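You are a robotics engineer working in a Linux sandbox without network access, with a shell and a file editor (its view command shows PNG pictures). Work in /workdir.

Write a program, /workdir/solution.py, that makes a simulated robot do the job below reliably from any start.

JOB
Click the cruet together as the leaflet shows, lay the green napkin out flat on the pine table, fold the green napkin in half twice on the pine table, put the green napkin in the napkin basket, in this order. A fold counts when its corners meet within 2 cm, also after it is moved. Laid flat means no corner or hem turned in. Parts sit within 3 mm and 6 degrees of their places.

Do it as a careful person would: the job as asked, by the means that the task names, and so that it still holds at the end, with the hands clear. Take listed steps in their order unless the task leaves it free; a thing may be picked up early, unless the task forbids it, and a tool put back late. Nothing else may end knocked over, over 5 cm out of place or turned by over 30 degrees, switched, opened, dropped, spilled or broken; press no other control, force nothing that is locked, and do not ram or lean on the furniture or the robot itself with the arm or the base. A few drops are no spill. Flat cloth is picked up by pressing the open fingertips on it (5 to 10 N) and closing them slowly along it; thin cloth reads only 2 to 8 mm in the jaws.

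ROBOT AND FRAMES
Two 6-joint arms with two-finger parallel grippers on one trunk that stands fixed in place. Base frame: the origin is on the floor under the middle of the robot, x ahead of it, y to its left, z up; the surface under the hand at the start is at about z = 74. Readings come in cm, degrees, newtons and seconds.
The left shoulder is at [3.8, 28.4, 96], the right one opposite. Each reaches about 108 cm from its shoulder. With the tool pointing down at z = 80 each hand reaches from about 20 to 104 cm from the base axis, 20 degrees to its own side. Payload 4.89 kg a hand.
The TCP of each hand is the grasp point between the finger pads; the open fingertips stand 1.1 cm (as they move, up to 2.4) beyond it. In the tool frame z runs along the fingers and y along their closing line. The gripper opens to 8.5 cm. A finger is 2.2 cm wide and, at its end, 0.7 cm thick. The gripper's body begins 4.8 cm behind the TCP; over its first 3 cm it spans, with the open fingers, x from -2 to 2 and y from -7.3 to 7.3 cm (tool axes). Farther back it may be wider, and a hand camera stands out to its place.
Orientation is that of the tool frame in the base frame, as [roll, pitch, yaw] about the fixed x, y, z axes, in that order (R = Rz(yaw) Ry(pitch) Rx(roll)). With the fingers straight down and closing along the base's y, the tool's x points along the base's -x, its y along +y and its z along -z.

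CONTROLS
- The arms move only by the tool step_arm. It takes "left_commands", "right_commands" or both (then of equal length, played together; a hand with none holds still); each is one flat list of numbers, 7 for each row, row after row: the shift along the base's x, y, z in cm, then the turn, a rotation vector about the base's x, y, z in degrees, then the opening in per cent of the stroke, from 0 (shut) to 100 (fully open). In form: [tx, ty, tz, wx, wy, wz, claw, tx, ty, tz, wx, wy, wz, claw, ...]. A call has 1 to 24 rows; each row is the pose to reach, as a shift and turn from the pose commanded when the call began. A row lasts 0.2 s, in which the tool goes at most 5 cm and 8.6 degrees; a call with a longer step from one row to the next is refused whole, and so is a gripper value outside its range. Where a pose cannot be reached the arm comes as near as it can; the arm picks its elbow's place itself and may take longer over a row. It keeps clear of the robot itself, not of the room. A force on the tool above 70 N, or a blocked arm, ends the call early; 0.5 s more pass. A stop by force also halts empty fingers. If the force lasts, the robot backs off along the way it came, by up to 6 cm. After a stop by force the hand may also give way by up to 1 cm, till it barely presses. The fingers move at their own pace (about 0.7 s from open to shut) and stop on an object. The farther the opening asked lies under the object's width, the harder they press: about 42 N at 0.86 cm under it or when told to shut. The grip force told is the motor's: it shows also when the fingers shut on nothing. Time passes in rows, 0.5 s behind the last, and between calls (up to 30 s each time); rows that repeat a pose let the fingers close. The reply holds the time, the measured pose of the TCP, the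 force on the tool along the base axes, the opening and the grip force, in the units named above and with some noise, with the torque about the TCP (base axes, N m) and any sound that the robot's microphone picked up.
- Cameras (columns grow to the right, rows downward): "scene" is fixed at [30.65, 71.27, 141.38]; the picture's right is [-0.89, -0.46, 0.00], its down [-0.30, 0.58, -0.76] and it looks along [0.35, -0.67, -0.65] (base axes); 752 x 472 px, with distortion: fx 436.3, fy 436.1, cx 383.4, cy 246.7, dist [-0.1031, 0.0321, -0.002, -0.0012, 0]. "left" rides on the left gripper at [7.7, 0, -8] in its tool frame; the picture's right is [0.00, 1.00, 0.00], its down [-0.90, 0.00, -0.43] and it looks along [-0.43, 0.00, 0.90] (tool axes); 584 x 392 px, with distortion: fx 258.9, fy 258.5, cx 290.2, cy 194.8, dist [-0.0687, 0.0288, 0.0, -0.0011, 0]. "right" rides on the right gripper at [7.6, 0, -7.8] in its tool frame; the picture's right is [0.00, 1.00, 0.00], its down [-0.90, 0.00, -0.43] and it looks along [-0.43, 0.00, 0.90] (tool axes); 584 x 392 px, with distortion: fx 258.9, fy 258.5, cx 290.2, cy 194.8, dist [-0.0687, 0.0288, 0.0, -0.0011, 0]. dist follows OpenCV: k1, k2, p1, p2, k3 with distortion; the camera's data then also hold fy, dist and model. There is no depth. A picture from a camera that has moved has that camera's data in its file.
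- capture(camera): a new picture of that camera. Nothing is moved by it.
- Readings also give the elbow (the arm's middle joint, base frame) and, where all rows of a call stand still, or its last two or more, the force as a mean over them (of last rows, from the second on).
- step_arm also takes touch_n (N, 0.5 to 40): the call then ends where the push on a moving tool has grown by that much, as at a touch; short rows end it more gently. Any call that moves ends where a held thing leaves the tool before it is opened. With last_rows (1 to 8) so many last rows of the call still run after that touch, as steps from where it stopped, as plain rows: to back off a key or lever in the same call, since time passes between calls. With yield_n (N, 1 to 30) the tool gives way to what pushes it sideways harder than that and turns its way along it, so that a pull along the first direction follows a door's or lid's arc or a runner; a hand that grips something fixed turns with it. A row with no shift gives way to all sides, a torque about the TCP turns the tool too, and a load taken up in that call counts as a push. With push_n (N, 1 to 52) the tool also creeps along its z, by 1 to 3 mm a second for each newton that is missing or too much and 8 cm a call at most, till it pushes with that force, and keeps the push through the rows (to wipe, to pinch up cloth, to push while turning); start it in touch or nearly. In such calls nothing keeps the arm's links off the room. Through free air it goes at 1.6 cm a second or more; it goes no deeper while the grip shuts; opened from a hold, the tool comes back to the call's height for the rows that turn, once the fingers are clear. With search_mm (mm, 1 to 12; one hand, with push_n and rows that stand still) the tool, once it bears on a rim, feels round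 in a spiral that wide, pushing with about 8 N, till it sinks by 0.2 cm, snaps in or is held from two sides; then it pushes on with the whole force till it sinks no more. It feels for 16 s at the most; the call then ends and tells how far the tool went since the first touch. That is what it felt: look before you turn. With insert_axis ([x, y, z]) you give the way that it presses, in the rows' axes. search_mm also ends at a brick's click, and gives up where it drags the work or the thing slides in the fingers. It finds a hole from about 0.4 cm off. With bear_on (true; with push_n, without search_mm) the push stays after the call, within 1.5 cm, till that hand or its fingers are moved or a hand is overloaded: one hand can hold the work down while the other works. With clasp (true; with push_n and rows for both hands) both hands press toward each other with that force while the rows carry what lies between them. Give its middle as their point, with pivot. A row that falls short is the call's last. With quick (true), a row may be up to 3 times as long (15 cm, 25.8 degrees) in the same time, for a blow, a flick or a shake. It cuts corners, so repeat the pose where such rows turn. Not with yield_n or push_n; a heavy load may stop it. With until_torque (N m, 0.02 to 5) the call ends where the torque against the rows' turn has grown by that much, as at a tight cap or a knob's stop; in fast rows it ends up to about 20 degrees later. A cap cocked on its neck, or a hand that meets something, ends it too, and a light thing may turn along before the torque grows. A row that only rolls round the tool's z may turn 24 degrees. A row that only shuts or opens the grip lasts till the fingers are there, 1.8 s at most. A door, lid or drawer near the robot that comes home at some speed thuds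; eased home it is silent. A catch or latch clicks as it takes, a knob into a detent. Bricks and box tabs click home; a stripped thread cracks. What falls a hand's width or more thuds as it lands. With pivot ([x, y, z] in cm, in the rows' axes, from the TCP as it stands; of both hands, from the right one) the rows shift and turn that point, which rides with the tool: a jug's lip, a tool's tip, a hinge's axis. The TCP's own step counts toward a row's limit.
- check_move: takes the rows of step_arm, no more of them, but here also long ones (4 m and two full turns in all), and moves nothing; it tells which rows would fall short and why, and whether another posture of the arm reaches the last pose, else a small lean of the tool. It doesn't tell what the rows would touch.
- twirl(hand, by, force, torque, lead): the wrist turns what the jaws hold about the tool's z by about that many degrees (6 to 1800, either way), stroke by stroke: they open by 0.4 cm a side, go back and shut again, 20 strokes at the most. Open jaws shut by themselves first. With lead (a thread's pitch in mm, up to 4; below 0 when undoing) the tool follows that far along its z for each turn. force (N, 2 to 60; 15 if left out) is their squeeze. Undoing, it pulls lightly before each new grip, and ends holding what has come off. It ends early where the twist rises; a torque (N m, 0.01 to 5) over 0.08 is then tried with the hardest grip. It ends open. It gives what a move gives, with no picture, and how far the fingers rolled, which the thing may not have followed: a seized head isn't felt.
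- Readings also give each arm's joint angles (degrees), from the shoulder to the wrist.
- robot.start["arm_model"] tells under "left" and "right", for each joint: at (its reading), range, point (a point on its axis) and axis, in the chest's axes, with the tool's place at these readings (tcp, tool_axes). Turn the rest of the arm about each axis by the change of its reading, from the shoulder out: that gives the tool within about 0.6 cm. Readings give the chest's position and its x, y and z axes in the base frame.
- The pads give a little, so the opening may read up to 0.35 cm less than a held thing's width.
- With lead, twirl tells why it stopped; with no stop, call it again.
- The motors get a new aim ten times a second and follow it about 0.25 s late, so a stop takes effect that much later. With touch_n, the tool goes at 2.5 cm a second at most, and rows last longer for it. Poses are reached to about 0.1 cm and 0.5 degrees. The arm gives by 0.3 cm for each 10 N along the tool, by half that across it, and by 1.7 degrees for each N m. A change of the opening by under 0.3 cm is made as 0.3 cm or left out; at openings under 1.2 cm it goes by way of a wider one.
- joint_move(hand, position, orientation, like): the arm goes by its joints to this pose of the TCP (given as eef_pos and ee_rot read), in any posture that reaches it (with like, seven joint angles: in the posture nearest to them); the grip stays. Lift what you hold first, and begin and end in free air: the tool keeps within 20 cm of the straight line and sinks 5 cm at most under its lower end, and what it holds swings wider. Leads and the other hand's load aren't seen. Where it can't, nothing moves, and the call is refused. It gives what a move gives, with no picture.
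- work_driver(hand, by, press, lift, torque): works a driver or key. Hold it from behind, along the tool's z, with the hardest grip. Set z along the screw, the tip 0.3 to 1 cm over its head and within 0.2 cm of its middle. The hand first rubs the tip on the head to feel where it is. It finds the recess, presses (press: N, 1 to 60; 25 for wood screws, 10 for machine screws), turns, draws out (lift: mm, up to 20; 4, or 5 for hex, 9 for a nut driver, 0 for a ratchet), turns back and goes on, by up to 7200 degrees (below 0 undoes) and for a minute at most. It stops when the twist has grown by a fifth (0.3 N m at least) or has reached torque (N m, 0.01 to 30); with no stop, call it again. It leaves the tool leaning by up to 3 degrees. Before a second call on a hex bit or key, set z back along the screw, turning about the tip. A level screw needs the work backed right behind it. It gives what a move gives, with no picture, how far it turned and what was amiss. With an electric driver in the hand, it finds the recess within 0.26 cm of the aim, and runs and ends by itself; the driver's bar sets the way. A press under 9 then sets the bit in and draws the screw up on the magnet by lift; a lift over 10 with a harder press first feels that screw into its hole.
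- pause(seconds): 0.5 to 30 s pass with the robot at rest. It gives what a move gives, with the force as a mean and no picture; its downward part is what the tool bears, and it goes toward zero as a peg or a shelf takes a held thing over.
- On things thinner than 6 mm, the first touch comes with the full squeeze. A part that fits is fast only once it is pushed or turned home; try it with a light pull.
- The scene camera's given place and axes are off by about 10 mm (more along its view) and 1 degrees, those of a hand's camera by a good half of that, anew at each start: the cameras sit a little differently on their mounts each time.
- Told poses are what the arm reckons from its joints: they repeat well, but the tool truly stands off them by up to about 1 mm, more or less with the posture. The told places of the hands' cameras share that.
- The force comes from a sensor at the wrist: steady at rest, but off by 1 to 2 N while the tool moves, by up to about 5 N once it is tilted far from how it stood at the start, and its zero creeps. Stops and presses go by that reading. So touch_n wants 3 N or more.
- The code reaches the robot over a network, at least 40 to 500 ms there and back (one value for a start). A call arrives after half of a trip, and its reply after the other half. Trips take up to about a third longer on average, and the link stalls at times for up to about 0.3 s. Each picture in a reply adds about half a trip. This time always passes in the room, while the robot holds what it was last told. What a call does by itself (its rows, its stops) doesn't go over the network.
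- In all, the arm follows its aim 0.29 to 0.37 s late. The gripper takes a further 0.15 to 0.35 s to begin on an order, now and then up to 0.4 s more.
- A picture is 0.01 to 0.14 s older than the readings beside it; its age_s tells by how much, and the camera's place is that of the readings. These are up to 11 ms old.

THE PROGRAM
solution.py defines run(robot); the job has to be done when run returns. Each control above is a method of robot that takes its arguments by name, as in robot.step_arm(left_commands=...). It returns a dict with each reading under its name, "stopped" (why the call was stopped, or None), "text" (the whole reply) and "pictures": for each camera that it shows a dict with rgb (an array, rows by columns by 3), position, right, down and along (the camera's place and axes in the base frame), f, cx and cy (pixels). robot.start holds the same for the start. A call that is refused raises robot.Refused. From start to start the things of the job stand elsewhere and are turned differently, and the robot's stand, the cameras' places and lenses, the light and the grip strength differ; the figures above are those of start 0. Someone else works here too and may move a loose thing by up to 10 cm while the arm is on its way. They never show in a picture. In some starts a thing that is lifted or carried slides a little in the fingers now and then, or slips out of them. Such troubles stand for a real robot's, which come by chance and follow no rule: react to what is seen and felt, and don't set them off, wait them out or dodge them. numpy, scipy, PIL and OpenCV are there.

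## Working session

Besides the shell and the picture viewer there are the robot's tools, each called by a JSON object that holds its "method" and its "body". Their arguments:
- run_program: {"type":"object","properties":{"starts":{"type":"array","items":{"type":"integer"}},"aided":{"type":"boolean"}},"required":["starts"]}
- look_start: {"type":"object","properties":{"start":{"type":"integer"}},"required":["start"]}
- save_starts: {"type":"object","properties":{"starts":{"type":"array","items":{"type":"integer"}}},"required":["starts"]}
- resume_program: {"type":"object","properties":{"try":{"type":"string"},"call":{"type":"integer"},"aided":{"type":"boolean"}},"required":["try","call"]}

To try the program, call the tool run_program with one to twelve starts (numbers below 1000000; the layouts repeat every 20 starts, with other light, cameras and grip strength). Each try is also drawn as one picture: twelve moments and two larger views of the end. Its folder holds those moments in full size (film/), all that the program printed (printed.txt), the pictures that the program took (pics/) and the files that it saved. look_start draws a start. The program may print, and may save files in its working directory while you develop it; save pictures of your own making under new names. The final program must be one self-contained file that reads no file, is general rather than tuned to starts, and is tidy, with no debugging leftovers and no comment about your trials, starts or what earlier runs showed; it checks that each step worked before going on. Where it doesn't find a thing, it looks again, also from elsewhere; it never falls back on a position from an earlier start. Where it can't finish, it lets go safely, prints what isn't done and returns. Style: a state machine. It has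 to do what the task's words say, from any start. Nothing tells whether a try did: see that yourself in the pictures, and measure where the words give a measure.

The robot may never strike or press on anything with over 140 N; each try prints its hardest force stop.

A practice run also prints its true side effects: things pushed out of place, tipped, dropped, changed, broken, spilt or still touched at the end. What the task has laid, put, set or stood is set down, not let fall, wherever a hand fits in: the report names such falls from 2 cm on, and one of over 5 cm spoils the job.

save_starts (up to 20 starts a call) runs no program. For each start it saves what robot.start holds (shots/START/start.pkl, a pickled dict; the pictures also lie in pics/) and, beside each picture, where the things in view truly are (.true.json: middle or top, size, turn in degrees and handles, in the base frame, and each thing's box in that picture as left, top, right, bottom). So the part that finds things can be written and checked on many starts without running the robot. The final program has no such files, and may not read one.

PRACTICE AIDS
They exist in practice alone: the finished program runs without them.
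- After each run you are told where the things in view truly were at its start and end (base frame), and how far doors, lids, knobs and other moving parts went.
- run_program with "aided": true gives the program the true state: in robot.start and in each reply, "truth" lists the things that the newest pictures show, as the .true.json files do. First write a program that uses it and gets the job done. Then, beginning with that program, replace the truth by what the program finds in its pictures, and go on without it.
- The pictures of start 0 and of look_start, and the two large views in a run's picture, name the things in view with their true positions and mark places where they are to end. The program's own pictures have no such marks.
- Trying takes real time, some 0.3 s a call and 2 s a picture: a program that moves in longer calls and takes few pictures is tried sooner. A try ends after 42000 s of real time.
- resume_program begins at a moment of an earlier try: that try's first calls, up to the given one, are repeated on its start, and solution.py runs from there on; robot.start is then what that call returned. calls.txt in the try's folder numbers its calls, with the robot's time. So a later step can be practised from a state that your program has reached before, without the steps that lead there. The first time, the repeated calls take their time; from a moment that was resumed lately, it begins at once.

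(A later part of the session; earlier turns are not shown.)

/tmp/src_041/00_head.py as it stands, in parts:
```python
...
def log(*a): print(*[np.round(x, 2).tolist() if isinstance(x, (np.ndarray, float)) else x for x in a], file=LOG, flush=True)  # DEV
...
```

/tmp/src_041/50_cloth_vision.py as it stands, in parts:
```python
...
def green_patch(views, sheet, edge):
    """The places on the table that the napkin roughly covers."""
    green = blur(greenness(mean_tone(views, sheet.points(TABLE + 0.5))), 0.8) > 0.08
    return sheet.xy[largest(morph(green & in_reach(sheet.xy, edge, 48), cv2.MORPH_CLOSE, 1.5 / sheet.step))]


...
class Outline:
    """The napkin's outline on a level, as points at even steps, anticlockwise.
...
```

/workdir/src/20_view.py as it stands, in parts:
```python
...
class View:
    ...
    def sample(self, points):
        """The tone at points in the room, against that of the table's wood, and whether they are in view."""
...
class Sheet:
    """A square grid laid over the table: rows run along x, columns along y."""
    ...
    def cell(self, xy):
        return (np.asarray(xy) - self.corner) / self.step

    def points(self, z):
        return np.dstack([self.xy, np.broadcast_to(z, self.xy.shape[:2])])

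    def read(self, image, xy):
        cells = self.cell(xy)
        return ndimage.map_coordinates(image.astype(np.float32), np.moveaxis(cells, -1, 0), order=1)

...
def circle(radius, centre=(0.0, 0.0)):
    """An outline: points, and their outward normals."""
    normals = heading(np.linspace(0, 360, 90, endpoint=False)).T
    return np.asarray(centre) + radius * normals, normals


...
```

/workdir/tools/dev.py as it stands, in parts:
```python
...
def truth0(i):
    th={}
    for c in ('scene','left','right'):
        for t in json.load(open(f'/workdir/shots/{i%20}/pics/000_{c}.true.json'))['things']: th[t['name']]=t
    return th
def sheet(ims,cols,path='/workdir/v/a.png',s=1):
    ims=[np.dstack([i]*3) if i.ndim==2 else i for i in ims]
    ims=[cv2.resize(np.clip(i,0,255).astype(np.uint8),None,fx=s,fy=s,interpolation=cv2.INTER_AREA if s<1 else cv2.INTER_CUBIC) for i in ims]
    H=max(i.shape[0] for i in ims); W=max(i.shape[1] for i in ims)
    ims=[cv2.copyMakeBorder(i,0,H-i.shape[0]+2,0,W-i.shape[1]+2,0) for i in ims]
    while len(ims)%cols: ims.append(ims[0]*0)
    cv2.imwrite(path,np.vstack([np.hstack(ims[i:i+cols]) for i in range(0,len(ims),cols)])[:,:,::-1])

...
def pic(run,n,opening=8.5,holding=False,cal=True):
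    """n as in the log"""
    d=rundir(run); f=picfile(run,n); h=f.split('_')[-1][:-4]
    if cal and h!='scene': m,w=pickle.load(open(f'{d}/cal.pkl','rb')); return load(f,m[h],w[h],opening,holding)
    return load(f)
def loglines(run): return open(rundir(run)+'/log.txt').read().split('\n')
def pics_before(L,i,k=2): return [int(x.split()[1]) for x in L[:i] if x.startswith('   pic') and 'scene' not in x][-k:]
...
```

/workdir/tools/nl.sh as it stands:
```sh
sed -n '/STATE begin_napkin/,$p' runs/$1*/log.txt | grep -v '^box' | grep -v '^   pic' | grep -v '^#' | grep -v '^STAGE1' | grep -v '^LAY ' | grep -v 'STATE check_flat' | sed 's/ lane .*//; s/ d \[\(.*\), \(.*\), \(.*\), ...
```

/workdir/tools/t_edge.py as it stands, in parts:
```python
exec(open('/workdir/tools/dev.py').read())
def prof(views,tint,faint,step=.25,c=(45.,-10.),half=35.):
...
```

```bash
cd /workdir && bash tools/nl.sh 042_start64 | grep -v '^PINCH\|^STRETCH'; grep -H 'stopped\|fell short\|TOO CLOSE' runs/042_start{60,64,67,78}/log.txt | grep -v 'touch_n\|search_mm' | cut -c10-260
```

```text
STATE begin_napkin 397.5 212
NAP seen [[25.7 12.0 1.0] [21.8 1.0 0.1] [20.3 1.2 3.2] [0.5 14.7 0.1]] top 5.2 open 0.38 d 3.4..25.4
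FLAT? 0.35 [24.05 13.74] sides [10.35 21.54 10.31 23.0] off [12.79 11.03 8.56 7.27]
STATE lay_out 401.5 215
GRIPS 28.6 0.83 0.01 [[2.0 11.2 9] [13.1 1.2 73]]
NAP held [[30.0 11.2 0.1] [29.7 -9.5 0.1] [7.7 -2.4 0.9] [4.3 6.5 0.1]] top 3.8 open 0.62 d 9.6..30.0
NAP seen [[31.4 10.1 0.1] [29.2 -9.8 0.1] [9.4 -3.4 0.1] [5.2 13.9 0.1]] top 3.4 open 0.74 d 17.8..33.7
FLAT? 0.7 [27.17 23.2] sides [19.39 26.6 19.8 27.84] off [6.64 4.74 4.28 3.16]
STATE lay_out 480.1 246
GRIPS 36.07 1.0 0.12 [[9.0 13.5 76] [27.5 9.4 78]]
NAP held [[35.1 -6.4 0.0] [8.1 -11.6 0.1] [8.6 6.7 0.1] [33.4 7.8 0.0]] top 3.2 open 0.73 d 14.3..31.9
NAP seen [[37.7 -5.5 0.1] [9.9 -11.2 0.2] [9.7 6.1 0.1] [32.5 15.2 0.1]] top 2.4 open 0.81 d 17.3..34.8
FLAT? 0.77 [28.9 23.54] sides [22.38 28.62 22.76 27.04] off [3.2 3.72 2.55 3.39]
STATE lay_out 527.7 268
GRIPS 46.78 1.0 0.95 [[35.0 -6.5 -77] [13.2 -9.7 -87]]
NAP held [[34.7 11.1 0.1] [37.0 -10.5 0.1] [7.9 -13.5 0.1] [9.9 15.7 0.1]] top 3.0 open 0.86 d 21.7..37.7
NAP seen [[33.5 19.1 0.1] [40.8 -7.9 0.1] [11.5 -12.7 0.1] [8.3 16.0 0.1]] top 1.4 open 0.98 d 25.4..40.3
FLAT? 0.93 [29.01 28.85] sides [28.44 29.02 28.05 26.73] off [0.35 0.54 0.97 1.38]
LYING [0.97 0.99 0.8 0.93] 74.0
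NAP seen [[33.5 19.1 0.1] [40.8 -7.9 0.1] [11.5 -12.7 0.1] [8.1 16.1 0.1]] top 1.4 open 0.98 d 25.6..40.6
FLAT? 0.94 [28.98 28.89] sides [28.39 29.21 28.05 26.95] off [0.41 0.65 1.0 1.09]
LYING [0.96 0.99 0.79 0.94] 73.9
NAP seen [[33.9 19.7 0.1] [41.1 -5.7 0.1] [12.0 -12.1 0.1] [9.7 16.8 0.1]] top 1.5 open 0.92 d 24.4..38.6
FLAT? 0.88 [27.93 28.13] sides [28.51 29.25 26.32 25.57] off [0.42 2.06 0.99 2.39]
STATE lay_out 612.7 310
GRIPS 48.35 1.0 0.99 [[37.0 -5.8 -75] [15.1 -10.5 -82]]
NAP held [[7.5 15.4 0.1] [35.6 11.1 0.1] [37.3 -10.8 0.2] [8.0 -13.6 0.1]] top 2.8 open 0.9 d 22.0..39.7
NAP seen [[7.8 14.7 0.1] [36.4 14.8 0.1] [37.2 -14.4 0.1] [7.9 -13.7 0.1]] top 0.9 open 0.99 d 28.4..41.4
FLAT? 0.94 [28.88 29.03] sides [27.94 28.63 28.52 28.06] off [1.16 0.47 0.57 0.25]
LYING [0.85 0.95 0.98 0.95] 73.9
STATE fold_once 665.5 332
SIGHT left -14.4 14.55 28.95 0.08 [22.07 12.65]
SIGHT right -14.65 14.65 29.3 0.0 [22.13 -13.3]
NAP gathered [[9.5 12.7 0.1] [34.1 16.0 0.1] [40.2 -11.3 0.1] [16.1 -15.4 0.1]] top 2.5 open 0.84 d 24.4..39.0
NAP laid [[0.3 1.7 0.4] [-1.5 3.0 -3.6] [24.2 -3.5 0.1] [28.1 8.2 0.1]] top 3.0 open 0.54 d 4.6..30.3
NAP released [[0.2 1.7 0.4] [-1.3 3.0 -3.7] [24.1 -3.5 0.1] [28.1 7.8 0.1]] top 2.9 open 0.55 d 4.6..30.0
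NAP seen [[0.2 2.2 0.4] [-1.3 3.5 -3.7] [24.1 -3.0 0.1] [28.1 8.3 0.1]] top 2.9 open 0.55 d 4.6..30.0
FOLDED? [27.42 15.81] [29.96 19.33] 0.77
NAP seen [[0.2 1.7 0.4] [-1.3 3.0 -3.7] [24.1 -3.5 0.1] [28.1 7.8 0.1]] top 2.9 open 0.55 d 4.6..30.0
FLAT? 0.49 [26.11 16.37] sides [14.44 24.3 19.47 27.18] off [7.92 5.63 4.42 6.85]
STATE lay_out 741.0 368
GRIPS 41.64 0.86 0.9 [[3.4 14.5 79] [24.2 14.3 100]]
NAP held [[23.3 12.6 1.9] [25.1 11.5 0.1] [18.9 -9.2 0.1] [28.5 -11.8 0.8]] top 3.1 open 0.43 d 2.8..25.0
NAP seen [[25.9 8.6 0.2] [27.8 9.2 0.1] [18.4 -12.2 0.1] [28.7 -17.9 0.1]] top 1.8 open 0.53 d 2.0..27.1
FLAT? 0.5 [15.81 27.2] sides [24.83 17.53 28.72 12.28] off [5.32 6.75 8.35 8.45]
STATE lay_out 794.1 390
GRIPS 29.7 0.0 0.74 [[38.6 5.9 -6] [36.3 -10.5 -10]]
NAP held [[23.5 10.3 0.6] [28.1 8.8 0.1] [18.8 -10.0 1.0] [28.1 -12.0 0.1]] top 4.5 open 0.39 d 4.9..22.8
NAP seen [[23.3 15.6 0.4] [27.9 13.7 0.6] [21.9 -4.8 1.5] [27.4 -10.2 0.1]] top 2.2 open 0.47 d 5.0..26.1
FLAT? 0.46 [14.84 27.97] sides [23.26 14.76 27.19 13.82] off [8.33 7.29 7.02 8.18]
STATE lay_out 860.7 421
STATE shake_out 860.7 421
TRAIL ['right']
NAP seen [[24.9 7.1 1.6] [25.9 7.4 0.1] [24.9 1.7 0.1] [27.6 3.4 0.1]] top 4.4 open 0.21 d 1.8..5.8
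FLAT? 0.2 [14.64 11.55] sides [9.88 10.56 11.24 14.71] off [12.48 12.64 11.63 12.62]
STATE lay_out 899.1 436
STATE shake_out 899.1 436
TRAIL ['right']
NAP seen [[25.7 4.0 2.1] [18.2 0.3 1.6] [19.2 -6.2 2.9] [27.9 1.4 4.2]] top 4.6 open 0.27 d 4.0..12.1
FLAT? 0.24 [16.76 10.1] sides [6.01 21.22 14.54 15.19] off [13.23 7.62 12.35 11.95]
STATE lay_out 948.1 454
GRIPS 15.58 0.3 0.4 [[37.2 -1.1 -48] [22.7 -3.8 -82]]
NAP held [[26.8 2.4 0.2] [11.7 -5.6 0.1] [34.2 -12.3 2.4] [33.5 1.9 2.6]] top 4.3 open 0.51 d 7.1..23.6
NAP seen [[27.9 -0.8 0.3] [11.7 -6.6 0.1] [33.4 -20.0 0.9] [36.3 -3.6 0.9]] top 3.7 open 0.53 d 8.9..25.5
start78/log.txt:#508 t=930.6 l [40.03, 6.21, 76.88] F[0.7, 0.6, -2.5] w0.59 g4.3 r [40.03, -5.83, 76.82] F[-0.5, 0.5, -0.1] w0.56 g0.1  stopped in row 10 (left hand): the held thing left the tool; the commanded  
```

```bash
cd /workdir && L=runs/042_start64/log.txt; n=$(grep -n 'STATE fold_once' $L | head -1 | cut -d: -f1); sed -n "$n,+30p" $L | grep -v '^box\|pic'| cut -c1-200; bash tools/nl.sh 042_start78 | grep -v '^STRETCH\|NAP held\|NAP raised\|NAP under\|NAP over'
```

```text
STATE fold_once 665.5 332
#333 t=670.3 l [53.65, 9.38, 88.07] F[-0.2, 0.0, 1.0] w5.18 g0.1 r [53.65, -30.58, 88.01] F[-0.7, 0.0, 1.1] w5.26 g0.2   
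#334 t=671.9 l [53.68, 2.32, 85.06] F[0.2, 0.8, 0.6] w5.18 g0.1 r [53.64, -23.59, 85.02] F[-0.9, 0.3, 1.0] w5.26 g0.1   
SIGHT left -14.4 14.55 28.95 0.08 [22.07, 12.65]
SIGHT right -14.65 14.65 29.3 0.0 [22.13, -13.3]
#337 t=676.8 l [53.64, 2.34, 76.91] F[-0.4, 0.4, 0.8] w5.18 g0.1 r [53.67, -23.59, 76.85] F[-0.8, -0.2, 1.0] w5.26 g0.2 touch_n  
#338 t=678.2 l [53.63, 2.35, 76.46] F[-0.2, 0.4, 1.5] w5.18 g0.0 r [53.67, -23.59, 76.33] F[-0.6, 0.1, 0.7] w5.26 g0.1 push_n  
#339 t=687.6 l [53.62, 2.33, 76.54] F[-0.2, 0.7, 4.6] w0.61 g0.0 r [53.79, -23.59, 76.51] F[-0.2, 0.1, 4.7] w0.58 g0.1 push_n  
STAGE1 {'left': (0.61, 0.0), 'right': (0.58, 0.1)}
#340 t=689.2 l [53.62, 2.33, 76.53] F[-0.5, 1.0, 5.5] w0.22 g20.9 r [53.67, -23.62, 76.47] F[-1.9, 1.0, 4.3] w0.0 g29.9   
#341 t=690.6 l [53.62, 2.32, 77.14] F[0.0, 0.4, 0.2] w0.22 g20.5 r [53.56, -23.64, 77.11] F[-1.0, 0.4, -0.5] w0.0 g29.5   
PINCH {'left': 0.22, 'right': 0.0} [20.5, 29.5] 
#342 t=693.2 r [53.62, -23.64, 78.85] F[-0.9, 0.6, 0.0] w6.37 g0.1   
#343 t=695.1 r [53.63, -23.64, 76.68] F[-1.0, 0.7, 0.9] w6.37 g0.1 touch_n  
#344 t=696.5 r [53.65, -23.64, 76.26] F[-0.6, 0.4, 1.6] w6.37 g0.1 push_n  
#345 t=699.9 r [53.63, -23.59, 76.5] F[-2.0, -0.2, 4.7] w0.32 g0.7 push_n  
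STAGE1 {'right': (0.32, 0.7)}
#346 t=701.3 r [53.66, -23.58, 76.46] F[-1.9, -0.1, 7.6] w0.0 g30.1   
#347 t=702.7 r [53.62, -23.58, 77.13] F[-0.4, 0.6, -0.7] w0.0 g29.5   
PINCH {'right': 0.0} [29.5] 
#348 t=705.3 r [53.65, -23.65, 78.49] F[-0.7, 0.9, 0.1] w7.45 g0.0   
#349 t=707.1 r [53.67, -23.63, 76.31] F[-1.0, 0.6, 1.1] w7.45 g0.0 touch_n  
#350 t=708.5 r [53.66, -23.6, 75.9] F[-0.5, 0.1, 0.2] w7.45 g0.1 push_n  
#351 t=712.9 r [53.63, -23.6, 76.52] F[-2.3, -0.8, 7.8] w0.4 g1.1 push_n  
STAGE1 {'right': (0.4, 1.1)}
#352 t=714.3 r [53.65, -23.59, 76.51] F[-0.6, -0.4, 2.9] w0.22 g36.7   
#353 t=715.7 r [53.65, -23.58, 77.0] F[-0.5, 0.5, -0.5] w0.22 g37.0   
PINCH {'right': 0.22} [37.0] 
STATE begin_napkin 339.9 212
NAP seen [[25.8 17.0 0.8] [21.8 6.0 0.1] [20.5 7.3 3.1] [2.8 14.6 1.2]] top 5.2 open 0.33 d 3.5..23.1
STATE lay_out 343.6 215
STATE shake_out 343.6 215
PINCH {'left': 0.2} [44.0] 
TRAIL ['left']
NAP seen [[30.5 -0.0 0.1] [34.4 -4.3 0.1] [33.7 -8.2 0.1] [13.3 5.3 0.1]] top 4.6 open 0.41 d 4.0..24.5
FLAT? 0.38 [23.83 14.54] sides [16.09 19.79 11.57 22.17] off [10.4 7.92 11.91 7.16]
STATE lay_out 374.8 230
GRIPS 33.96 1.0 0.63 [[16.0 2.7 28] [30.0 -7.4 97]]
PINCH {'left': 0.2 'right': 0.2} [43.5 43.5] 
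NAP seen [[30.8 14.8 0.1] [30.7 -14.4 0.1] [2.1 -14.9 0.1] [4.0 13.0 0.1]] top 0.9 open 0.99 d 26.9..41.3
FLAT? 0.94 [28.97 28.95] sides [29.38 28.02 28.75 26.68] off [0.28 0.75 0.41 1.9]
LYING [0.98 0.98 0.98 0.97] 74.1
NAP seen [[30.8 14.8 0.1] [30.7 -14.4 0.1] [2.1 -14.9 0.1] [3.8 13.0 0.1]] top 0.9 open 0.99 d 27.1..41.3
FLAT? 0.93 [28.8 28.86] sides [29.18 27.95 28.77 26.72] off [0.23 0.7 0.44 1.66]
LYING [0.94 0.97 0.94 0.9] 74.1
NAP seen [[30.8 14.8 0.1] [30.7 -14.4 0.1] [2.1 -14.9 0.1] [3.8 13.0 0.1]] top 0.9 open 0.99 d 27.1..41.3
FLAT? 0.95 [28.92 28.9] sides [28.17 27.95 28.74 29.19] off [0.13 0.86 0.26 0.86]
LYING [0.94 0.96 0.93 0.91] 74.1
STATE fold_once 463.6 278
SIGHT left -14.6 15.95 30.55 0.68 [15.68 12.88]
SIGHT right -14.05 14.75 28.8 0.35 [16.42 -13.07]
PINCH {'left': 0.2 'right': 0.2} [43.5 44.3] 
NAP gathered [[28.6 15.1 0.1] [29.0 -14.3 0.1] [3.9 -14.9 0.1] [5.1 13.0 0.1]] top 2.5 open 0.86 d 23.6..38.9
NAP laid [[-1.8 -7.9 -0.8] [27.4 -8.1 0.1] [27.9 -8.2 0.2] [-1.5 -8.0 -0.6]] top 2.2 open 0.49 d 0.4..29.7
NAP released [[-1.5 -7.9 -1.2] [27.4 -8.1 0.1] [27.9 -8.2 0.2] [-1.3 -7.8 -0.9]] top 0.7 open 0.51 d 0.4..29.4
NAP seen [[-1.5 -7.9 -1.2] [27.4 -8.1 0.1] [27.9 -8.2 0.2] [-1.3 -7.8 -0.9]] top 0.7 open 0.51 d 0.4..29.4
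FOLDED? [29.13 14.62] [29.63 15.07] 0.96
STATE check_overhang 506.5 299
OVERHANG [1.57 1.9]
FOLDED? [29.13 14.62] [29.63 15.07] 0.96
STATE fold_again 506.5 299
PINCH {'left': 0.2 'right': 0.2} [43.3 43.9] 
NAP gathered [[-1.2 -7.7 2.5] [27.2 -8.1 0.1] [27.6 -8.2 0.2] [-1.2 -7.7 2.6]] top 2.6 open 0.51 d 0.1..28.9
NAP top [[14.2 -6.9 14.3] [0.6 -9.4 0.5] [0.6 -10.2 0.1] [14.3 -6.8 14.3]] top 14.3 open 0.3 d 0.1..20.0
END [-0.58 -2.26] 2.6 4.58
NAP laid [[2.1 -8.8 3.0] [0.5 -9.4 0.5] [0.5 -10.2 0.1] [2.1 -8.7 3.1]] top 3.1 open 0.26 d 0.1..3.7
NAP released [[0.4 -9.2 0.5] [0.5 -9.4 0.5] [0.5 -10.2 0.1] [0.6 -9.2 0.7]] top 1.7 open 0.27 d 0.2..1.2
NAP seen [[0.2 -9.1 0.2] [0.5 -9.4 0.2] [0.5 -10.2 0.1] [0.4 -9.2 0.3]] top 1.5 open 0.27 d 0.2..1.1
FOLDED? [14.61 15.0] [14.8 15.48] 0.97
STATE check_overhang 551.8 325
OVERHANG [1.19 -0.07]
FOLDED? [14.61 15.0] [14.8 15.48] 0.97
STATE push_to_edge 551.8 325
NAP pushed [[-0.4 -9.2 0.2] [-0.2 -9.6 0.2] [-0.2 -10.3 0.1] [-0.3 -9.3 0.3]] top 2.5 open 0.26 d 0.2..1.1
NAP seen [[-0.4 -9.2 0.2] [-0.2 -9.6 0.2] [-0.2 -10.3 0.1] [-0.3 -9.3 0.3]] top 1.9 open 0.27 d 0.2..1.1
STATE check_overhang 566.1 333
OVERHANG [2.09 0.7]
FOLDED? [14.39 15.12] [14.68 16.77] 0.91
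STATE shake_out 566.1 333
PINCH {'right': 0.17} [42.8] 
TRAIL ['right']
NAP seen [[14.4 -0.3 0.5] [22.8 5.8 0.1] [25.7 -5.4 0.1] [32.8 -6.9 0.1]] top 3.7 open 0.3 d 7.3..19.6
FLAT? 0.26 [20.24 11.18] sides [12.05 17.64 9.89 21.62] off [9.24 10.73 11.1 9.89]
STATE lay_out 601.9 348
GRIPS 23.8 0.16 0.79 [[20.6 6.1 90] [34.8 2.4 68]]
PINCH {'left': 0.2 'right': 0.53} [37.8 6.0] REGRIP
NAP seen [[27.4 16.1 0.1] [34.3 16.5 0.1] [22.8 -4.3 0.1] [25.6 -10.2 0.1]] top 2.7 open 0.41 d 6.5..28.1
FLAT? 0.39 [11.96 27.31] sides [24.05 11.94 26.53 15.25] off [8.73 8.47 6.84 7.49]
STATE lay_out 660.9 373
GRIPS 24.19 0.79 0.3 [[37.2 12.4 -20] [36.6 -8.1 3]]
PINCH {'left': 0.56 'right': 0.23} [7.2 43.9] 
NAP seen [[17.8 7.4 0.1] [35.7 13.3 0.3] [21.0 -11.6 0.1] [25.0 -17.6 0.1]] top 2.4 open 0.55 d 7.2..32.7
FLAT? 0.52 [15.99 28.24] sides [25.56 12.68 28.76 22.18] off [8.67 7.73 2.1 4.9]
STATE lay_out 707.9 395
GRIPS 27.27 0.0 0.96 [[21.5 6.6 98] [35.4 9.5 121]]
PINCH {'left': 0.17 'right': 0.17} [44.1 42.4] 
NAP seen [[37.8 7.7 0.1] [26.9 -15.5 0.1] [8.5 -1.4 0.1] [8.5 9.3 0.1]] top 2.6 open 0.71 d 10.7..30.9
FLAT? 0.66 [28.24 20.06] sides [19.51 24.93 22.0 28.73] off [4.46 3.64 5.11 4.93]
STATE lay_out 758.2 417
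GRIPS 44.73 0.9 0.97 [[11.9 8.1 90] [33.9 7.2 83]]
PINCH {'left': 0.2 'right': 0.2} [44.0 44.0] 
NAP seen [[36.5 -17.8 0.1] [7.6 -15.6 0.1] [9.1 13.4 0.3] [38.5 11.5 0.1]] top 0.9 open 1.0 d 29.0..41.5
FLAT? 0.95 [29.03 29.07] sides [28.59 28.47 29.05 29.22] off [0.61 0.08 0.08 0.16]
LYING [0.97 0.95 0.97 0.94] 74.2
STATE fold_once 803.2 439
SIGHT left -14.85 16.0 30.85 0.58 [22.92 10.82]
SIGHT right -14.75 14.1 28.85 -0.32 [22.18 -15.22]
PINCH {'left': 0.2 'right': 0.2} [44.6 43.1] 
NAP gathered [[32.1 -18.7 0.1] [9.6 -16.1 0.1] [10.5 13.1 0.2] [35.9 10.8 0.1]] top 2.3 open 0.83 d 22.6..38.4
NAP laid [[29.0 -5.8 0.1] [28.0 -7.4 0.1] [-1.5 -8.2 0.6] [-0.7 -8.1 0.3]] top 2.1 open 0.49 d 0.9..30.6
NAP released [[28.7 -6.2 0.1] [27.7 -7.8 0.1] [-1.5 -8.1 0.5] [-0.7 -8.0 0.3]] top 1.8 open 0.51 d 0.8..30.3
NAP seen [[28.7 -6.2 0.1] [27.7 -7.8 0.1] [-1.5 -8.1 0.5] [-0.7 -8.0 0.3]] top 1.8 open 0.51 d 0.8..30.3
FOLDED? [29.68 14.48] [30.01 14.91] 0.96
STATE check_overhang 846.4 460
OVERHANG [1.53 1.64]
FOLDED? [29.68 14.48] [30.01 14.91] 0.96
STATE fold_again 846.4 460
PINCH {'left': 0.2 'right': 0.17} [43.8 43.5] 
NAP gathered [[28.7 -6.2 0.1] [27.6 -7.8 0.1] [-1.0 -8.1 2.4] [-0.6 -7.8 0.5]] top 2.5 open 0.5 d 1.9..29.8
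NAP top [[-2.5 -2.4 -1.6] [-1.4 -7.1 -1.0] [14.3 -7.4 14.2] [13.9 6.0 3.1]] top 14.2 open 0.31 d 4.9..23.6
END [-1.25 0.92] 2.6 -2.34
NAP laid [[-2.5 -2.4 -1.8] [-1.4 -7.1 -1.0] [-0.1 -6.3 2.9] [8.7 5.6 2.0]] top 3.6 open 0.27 d 4.2..16.5
NAP released [[-2.7 -2.4 -1.6] [-1.5 -7.1 -0.9] [-1.1 -6.3 0.3] [8.8 5.7 2.1]] top 3.6 open 0.27 d 1.5..16.7
NAP seen [[-2.7 -2.4 -1.6] [-1.5 -7.1 -0.9] [-1.1 -6.3 0.2] [8.7 5.7 2.0]] top 3.6 open 0.27 d 1.4..16.6
FOLDED? [14.62 14.42] [15.3 15.22] 0.92
STATE check_overhang 889.8 486
OVERHANG [1.91 1.26]
FOLDED? [14.62 14.42] [15.3 15.22] 0.92
STATE push_to_edge 889.8 486
NAP pushed [[-2.7 -2.4 -1.8] [-1.5 -7.1 -1.1] [-1.3 -6.3 0.2] [8.6 5.6 2.1]] top 3.7 open 0.26 d 1.5..16.5
NAP seen [[-2.7 -2.4 -1.8] [-1.5 -7.1 -1.1] [-1.3 -6.3 0.2] [8.7 5.6 2.1]] top 3.6 open 0.26 d 1.5..16.6
STATE check_overhang 903.6 494
OVERHANG [2.04 1.11]
FOLDED? [14.49 14.39] [15.1 15.2] 0.92
STATE push_to_edge 903.6 494
NAP pushed [[-3.3 -1.5 -2.2] [-2.2 -6.3 -1.7] [-2.3 -5.5 0.1] [8.4 5.7 2.1]] top 3.6 open 0.26 d 2.0..16.5
NAP seen [[-3.3 -1.5 -2.2] [-2.2 -6.3 -1.7] [-2.3 -5.5 0.1] [8.4 5.7 2.1]] top 3.6 open 0.27 d 2.0..16.5
STATE check_overhang 918.2 502
OVERHANG [2.26 1.98]
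FOLDED? [14.23 14.38] [14.98 15.26] 0.91
STATE stow 918.2 502
PINCH {'left': 0.36 'right': 0.23} [44.1 43.9] 
NAP gathered [[-2.8 -1.4 5.0] [0.3 -5.5 0.9] [-1.7 -5.7 3.9] [7.2 5.7 2.3]] top 5.0 open 0.22 d 3.6..14.6
NAP top [[14.0 -2.5 17.1] [12.4 -6.7 12.2] [12.5 -6.9 15.7] [14.5 4.1 4.8]] top 17.1 open 0.08 d 3.5..15.6
LEFT BEHIND 0.0
NAP laid [[22.0 30.5 5.5] [18.8 26.4 1.5] [19.8 26.2 4.7] [12.9 37.9 1.3]] top 5.6 open 0.22 d 3.4..14.0
NAP released [[24.5 30.2 0.6] [21.5 26.1 2.5] [23.0 26.1 0.6] [13.0 38.0 1.3]] top 3.4 open 0.26 d 2.4..15.6
NAP seen [[24.5 30.2 0.6] [21.7 25.9 2.2] [23.0 26.1 0.6] [13.0 38.0 1.3]] top 3.4 open 0.26 d 2.1..15.6
FOLDED? [14.46 14.48] [15.74 14.79] 0.91
```

```bash
cd /workdir && for s in 60 67; do bash tools/nl.sh 042_start$s | grep -v '^STRETCH\|NAP held\|NAP raised\|NAP under\|NAP over\|^GRIPS\|STATE check_over\|NAP pushed' | awk '!(/^FOLDED/ && $0==last){print} /^FOLDED/{last=$0}'; echo =====; done
```

```text
STATE begin_napkin 344.7 194
NAP seen [[25.7 12.3 1.0] [21.8 1.3 0.1] [20.3 1.5 3.2] [0.5 15.0 0.1]] top 5.2 open 0.38 d 3.4..25.4
FLAT? 0.35 [24.08 13.55] sides [9.95 21.31 10.27 23.57] off [12.78 10.84 8.64 7.58]
STATE lay_out 350.9 200
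PINCH {'left': 0.2 'right': 0.24} [20.1 36.9] 
NAP seen [[36.3 -21.5 1.7] [22.4 -6.7 0.2] [12.5 4.0 0.1] [41.8 5.2 0.1]] top 4.1 open 0.58 d 14.6..34.9
FLAT? 0.56 [25.89 16.69] sides [10.29 27.33 27.23 28.59] off [10.43 3.42 4.53 8.87]
STATE lay_out 403.7 222
PINCH {'left': 0.2 'right': 0.2} [36.6 36.9] 
NAP seen [[7.8 -15.0 0.1] [7.6 14.1 0.1] [37.0 14.3 0.1] [34.5 -13.5 0.1]] top 0.9 open 0.97 d 26.7..41.4
FLAT? 0.94 [29.1 28.97] sides [28.63 28.25 27.26 28.61] off [0.72 1.69 0.05 0.58]
LYING [0.99 0.97 0.93 0.98] 74.0
NAP seen [[7.8 -15.0 0.1] [7.6 14.1 0.1] [37.0 14.3 0.1] [34.5 -13.5 0.1]] top 0.9 open 0.97 d 26.7..41.4
FLAT? 0.94 [29.04 28.96] sides [28.67 28.09 27.24 28.59] off [0.78 1.68 0.11 0.61]
LYING [0.98 0.96 0.93 0.98] 74.0
NAP seen [[7.8 -15.0 0.1] [7.6 14.1 0.1] [37.0 14.3 0.1] [34.5 -13.5 0.1]] top 0.8 open 0.97 d 26.7..41.4
FLAT? 0.94 [29.05 28.96] sides [28.71 28.28 27.27 28.62] off [0.7 1.71 0.05 0.52]
LYING [0.97 0.98 0.94 0.99] 74.1
NAP seen [[7.8 -15.0 0.1] [7.6 14.1 0.1] [37.0 14.3 0.1] [34.5 -13.5 0.1]] top 0.8 open 0.97 d 26.7..41.4
FLAT? 0.94 [29.11 28.94] sides [28.58 26.46 28.89 28.78] off [0.81 1.84 0.05 0.52]
LYING [0.98 0.95 0.93 0.99] 74.0
STATE lay_out 509.9 274
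PINCH {'left': 0.2 'right': 0.2} [36.7 37.2] 
NAP seen [[7.4 14.9 0.1] [37.0 14.3 0.1] [36.1 -15.5 0.1] [7.4 -14.3 0.1]] top 0.6 open 1.0 d 28.7..41.8
FLAT? 0.95 [29.19 29.12] sides [28.57 28.25 29.25 28.82] off [0.66 0.41 0.23 0.33]
LYING [0.99 0.89 0.93 0.98] 74.1
STATE fold_once 562.0 296
SIGHT left -14.75 14.55 29.3 -0.1 [22.17 13.0]
SIGHT right -14.9 14.45 29.35 -0.22 [21.76 -13.1]
PINCH {'left': 0.2 'right': 0.2} [36.5 36.8] 
NAP gathered [[9.4 14.9 0.1] [35.0 14.5 0.1] [34.4 -15.4 0.1] [9.3 -14.3 0.1]] top 2.8 open 0.89 d 25.1..39.3
NAP laid [[-1.5 -7.8 -0.5] [-1.5 -7.9 -0.6] [28.3 -7.4 0.1] [27.4 -7.6 0.1]] top 2.3 open 0.5 d 0.1..29.8
NAP released [[-1.5 -7.8 -0.5] [-1.4 -7.9 -0.6] [28.3 -7.4 0.1] [27.4 -7.6 0.1]] top 1.7 open 0.51 d 0.2..29.8
NAP seen [[-1.5 -7.8 -0.5] [-1.4 -7.9 -0.6] [28.3 -7.4 0.1] [27.4 -7.6 0.1]] top 1.7 open 0.51 d 0.2..29.8
FOLDED? [29.24 14.37] [29.47 14.9] 0.97
OVERHANG [1.53 1.41]
STATE fold_again 603.2 317
PINCH {'left': 0.2 'right': 0.2} [36.6 35.9] 
NAP gathered [[-0.9 -7.7 2.2] [-0.9 -7.7 2.1] [28.2 -7.4 0.1] [27.4 -7.6 0.1]] top 2.6 open 0.51 d 0.1..29.2
NAP top [[14.2 -6.9 13.7] [14.2 -6.9 13.8] [0.2 -8.8 0.9] [0.5 -8.5 0.7]] top 14.2 open 0.3 d 0.1..19.1
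END [-0.59 -1.27] 2.6 2.99
NAP laid [[1.9 -8.2 2.6] [1.9 -8.2 2.6] [1.0 -9.0 0.8] [1.4 -8.8 0.5]] top 3.2 open 0.28 d 0.0..2.2
NAP released [[1.1 -8.4 0.4] [0.7 -8.4 0.4] [0.9 -9.0 0.3] [1.3 -8.8 0.2]] top 1.3 open 0.28 d 0.4..0.7
NAP seen [[1.1 -8.4 0.4] [0.7 -8.4 0.4] [0.9 -9.0 0.3] [1.3 -8.8 0.2]] top 1.3 open 0.28 d 0.4..0.7
FOLDED? [14.84 14.64] [15.08 15.18] 0.97
OVERHANG [1.05 -0.53]
STATE push_to_edge 648.6 343
NAP seen [[-1.1 -7.6 0.4] [-1.4 -7.5 0.3] [-1.3 -8.1 0.3] [-0.9 -8.0 0.2]] top 1.4 open 0.28 d 0.3..0.7
OVERHANG [2.16 1.43]
FOLDED? [14.57 14.68] [14.78 15.2] 0.97
STATE push_to_edge 663.7 351
NAP seen [[-1.9 -7.1 -0.2] [-2.1 -7.1 -0.6] [-2.0 -7.6 -0.7] [-1.6 -7.3 -0.6]] top 1.3 open 0.26 d 0.4..0.7
OVERHANG [2.13 2.01]
FOLDED? [14.18 14.76] [14.39 15.05] 0.98
STATE stow 678.6 359
PINCH {'left': 0.27 'right': 0.31} [36.7 36.9] 
NAP gathered [[-1.0 -7.1 2.7] [-1.2 -7.0 2.8] [-1.1 -7.6 2.6] [-0.8 -7.4 2.1]] top 2.9 open 0.25 d 0.2..0.9
NAP top [[12.6 -6.9 14.4] [12.5 -6.8 14.7] [12.5 -7.4 14.5] [12.4 -7.2 14.0]] top 15.0 open 0.05 d 0.3..0.8
LEFT BEHIND 0.0
NAP laid [[17.2 25.8 3.7] [17.2 25.9 3.9] [17.1 25.3 3.6] [17.0 25.6 3.3]] top 4.2 open 0.22 d 0.2..0.7
NAP released [[20.2 25.7 0.6] [20.2 25.8 0.7] [19.9 25.3 0.7] [18.9 25.4 0.8]] top 2.1 open 0.27 d 0.1..1.4
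NAP seen [[20.2 25.7 0.6] [20.2 25.8 0.7] [19.9 25.3 0.7] [18.9 25.4 0.8]] top 2.1 open 0.27 d 0.1..1.4
FOLDED? [14.57 14.88] [14.84 15.23] 0.97
=====
STATE begin_napkin 342.9 197
NAP seen [[25.7 13.0 1.0] [21.8 2.0 0.1] [20.3 2.2 3.2] [0.5 15.7 0.1]] top 5.2 open 0.38 d 3.4..25.4
FLAT? 0.35 [23.28 13.56] sides [10.2 20.88 10.4 23.37] off [12.58 10.74 8.74 7.74]
STATE lay_out 349.6 203
PINCH {'left': 0.2 'right': 0.2} [37.6 38.1] 
NAP seen [[28.4 9.8 0.1] [26.0 -8.2 0.2] [8.0 -19.8 0.5] [-0.7 6.8 0.0]] top 3.6 open 0.72 d 18.2..36.0
FLAT? 0.68 [27.99 19.79] sides [27.12 24.13 19.56 27.81] off [5.73 4.47 4.8 4.55]
STATE lay_out 402.6 228
PINCH {'left': 0.16 'right': 0.0} [37.4 29.8] 
PINCH {'right': 0.2} [37.2] 
NAP seen [[37.1 -14.0 0.1] [9.4 -6.7 0.1] [8.4 14.1 0.4] [37.2 14.9 0.1]] top 2.0 open 0.88 d 20.8..40.2
FLAT? 0.84 [28.87 25.49] sides [24.41 27.85 28.05 28.21] off [2.32 0.75 1.55 2.24]
STATE lay_out 466.8 256
PINCH {'left': 0.2 'right': 0.2} [38.1 37.9] REGRIP
NAP seen [[7.8 -14.2 0.1] [7.8 14.9 0.4] [37.5 14.3 0.1] [36.1 -15.2 0.1]] top 0.7 open 0.99 d 28.3..41.3
FLAT? 0.95 [29.24 29.15] sides [28.57 27.77 28.74 29.2] off [1.05 0.47 0.4 0.39]
LYING [1.0 0.98 0.97 0.98] 73.9
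STATE fold_once 522.9 281
SIGHT left -14.95 14.4 29.35 -0.27 [22.51 13.03]
SIGHT right -14.85 14.25 29.1 -0.3 [21.81 -13.17]
PINCH {'left': 0.2 'right': 0.2} [37.2 38.0] 
NAP gathered [[9.7 -14.3 0.1] [9.9 14.9 0.4] [35.5 14.5 0.1] [34.4 -15.0 0.1]] top 2.5 open 0.87 d 24.7..38.7
NAP laid [[27.7 3.3 0.2] [-1.5 2.7 0.4] [-1.9 2.8 -0.8] [27.7 2.9 0.1]] top 2.3 open 0.49 d 0.4..29.6
NAP released [[27.7 3.4 0.2] [-1.5 2.7 0.4] [-1.7 2.7 -1.0] [27.6 2.9 0.1]] top 0.5 open 0.51 d 0.5..29.4
NAP seen [[27.7 3.4 0.2] [-1.5 2.7 0.4] [-1.7 2.7 -1.0] [27.6 2.9 0.1]] top 0.5 open 0.51 d 0.5..29.4
FOLDED? [29.07 14.37] [29.36 14.78] 0.97
OVERHANG [1.7 1.18]
STATE fold_again 570.1 301
PINCH {'left': 0.2 'right': 0.2} [38.0 36.9] 
NAP gathered [[26.9 3.6 0.2] [-1.2 2.9 2.6] [-1.3 2.9 2.6] [27.0 3.2 0.1]] top 2.7 open 0.5 d 0.1..28.4
NAP top [[-0.2 3.0 0.1] [14.2 3.9 14.3] [14.2 3.9 14.5] [-0.3 2.7 0.2]] top 14.5 open 0.29 d 0.2..20.4
END [-0.88 10.1] 2.6 1.4
NAP laid [[-0.2 3.0 0.1] [1.0 3.2 3.2] [0.9 3.2 3.2] [-0.3 2.7 0.2]] top 3.5 open 0.26 d 0.1..3.3
NAP released [[-0.2 3.0 0.1] [-1.2 3.1 0.6] [-1.5 3.2 0.1] [-0.4 2.7 0.2]] top 1.6 open 0.27 d 0.4..1.3
NAP seen [[-0.2 2.9 0.1] [-1.2 3.0 0.6] [-1.5 3.1 0.1] [-0.4 2.6 0.2]] top 1.6 open 0.27 d 0.4..1.3
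FOLDED? [14.82 14.63] [15.0 15.08] 0.98
OVERHANG [1.79 1.19]
STATE push_to_edge 615.1 327
NAP seen [[-0.3 2.9 0.1] [-1.3 2.9 0.6] [-1.5 3.0 0.1] [-0.4 2.6 0.2]] top 1.8 open 0.27 d 0.3..1.2
OVERHANG [2.03 1.31]
FOLDED? [14.6 14.65] [14.9 15.02] 0.97
STATE push_to_edge 629.7 335
NAP seen [[-0.9 2.9 0.0] [-1.9 2.9 0.5] [-2.1 3.0 0.1] [-1.0 2.6 0.2]] top 1.8 open 0.27 d 0.4..1.2
OVERHANG [2.36 1.89]
FOLDED? [14.44 14.65] [14.66 15.04] 0.97
STATE stow 644.5 343
PINCH {'left': 0.32 'right': 0.36} [11.5 12.2] 
NAP gathered [[-0.6 3.1 1.9] [-1.3 3.1 3.2] [-1.4 3.2 3.2] [-0.7 2.7 2.1]] top 3.7 open 0.23 d 0.1..1.5
NAP top [[12.3 3.6 13.8] [12.5 3.6 15.1] [12.5 3.7 15.3] [12.4 3.2 14.0]] top 15.5 open 0.06 d 0.2..1.5
LEFT BEHIND 0.0
NAP laid [[17.6 25.8 2.9] [18.1 25.8 4.1] [18.1 25.9 4.3] [17.7 25.5 3.0]] top 4.4 open 0.23 d 0.2..1.5
NAP released [[19.0 25.6 0.9] [21.0 25.7 0.6] [21.0 25.7 0.7] [19.2 25.3 0.8]] top 2.3 open 0.28 d 0.1..2.0
NAP seen [[19.0 25.6 0.9] [21.0 25.7 0.6] [21.0 25.7 0.7] [19.2 25.3 0.8]] top 2.3 open 0.28 d 0.1..2.0
FOLDED? [14.68 14.54] [14.84 15.02] 0.98
=====
```

```bash
cd /workdir && cat >> tools/dev.py <<'EOF'
def topview(v,sh,z=74.3,O=None):
    t,seen=v.sample(sh.points(z)); im=np.ascontiguousarray(np.clip(np.exp(t+np.log([200,160,105]))-6,0,255).astype(np.uint8)); im[~seen]//=3
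    if O is not None:
        for p in sh.cell(O.points): cv2.circle(im,(int(p[1]),int(p[0])),1,(0,0,255),-1)
    return im[::-1,::-1]
def edge_of(run): return truth0(int(run.split('start')[1]))['pine table']['top'][0]-41
EOF
python3 - <<'EOF'
exec(open('/workdir/tools/dev.py').read())
run='042_start78'; L=loglines(run); edge=41.5; ims=[]
for i,l in enumerate(L):
    if l.startswith('SIGHT left'):
        v=pic(run,pics_before(L,i,1)[0],5.2); c=np.array(eval(l[l.index('['):]))+[edge,-1]; O=Outline([v],c,edge); ims.append(topview(v,Sheet(c-[0,5],20,.1),74.2,O))
I=[i for i,l in enumerate(L) if l.startswith('FOLDED? [14.39')]+[i for i,l in enumerate(L) if l.startswith('FOLDED? [14.62, 14.42')][:1]
for i in I:
    vs=[pic(run,n) for n in pics_before(L,i)]; c=green_patch(vs,Sheet((edge+20,-5),50,.4),edge).mean(0); O=Outline(vs,c,edge,74.4,5.0)
    ims+=[topview(v,Sheet(c,12,.06),74.4,O) for v in vs]
sheet(ims,3)
EOF
```

```text
(no output)
```

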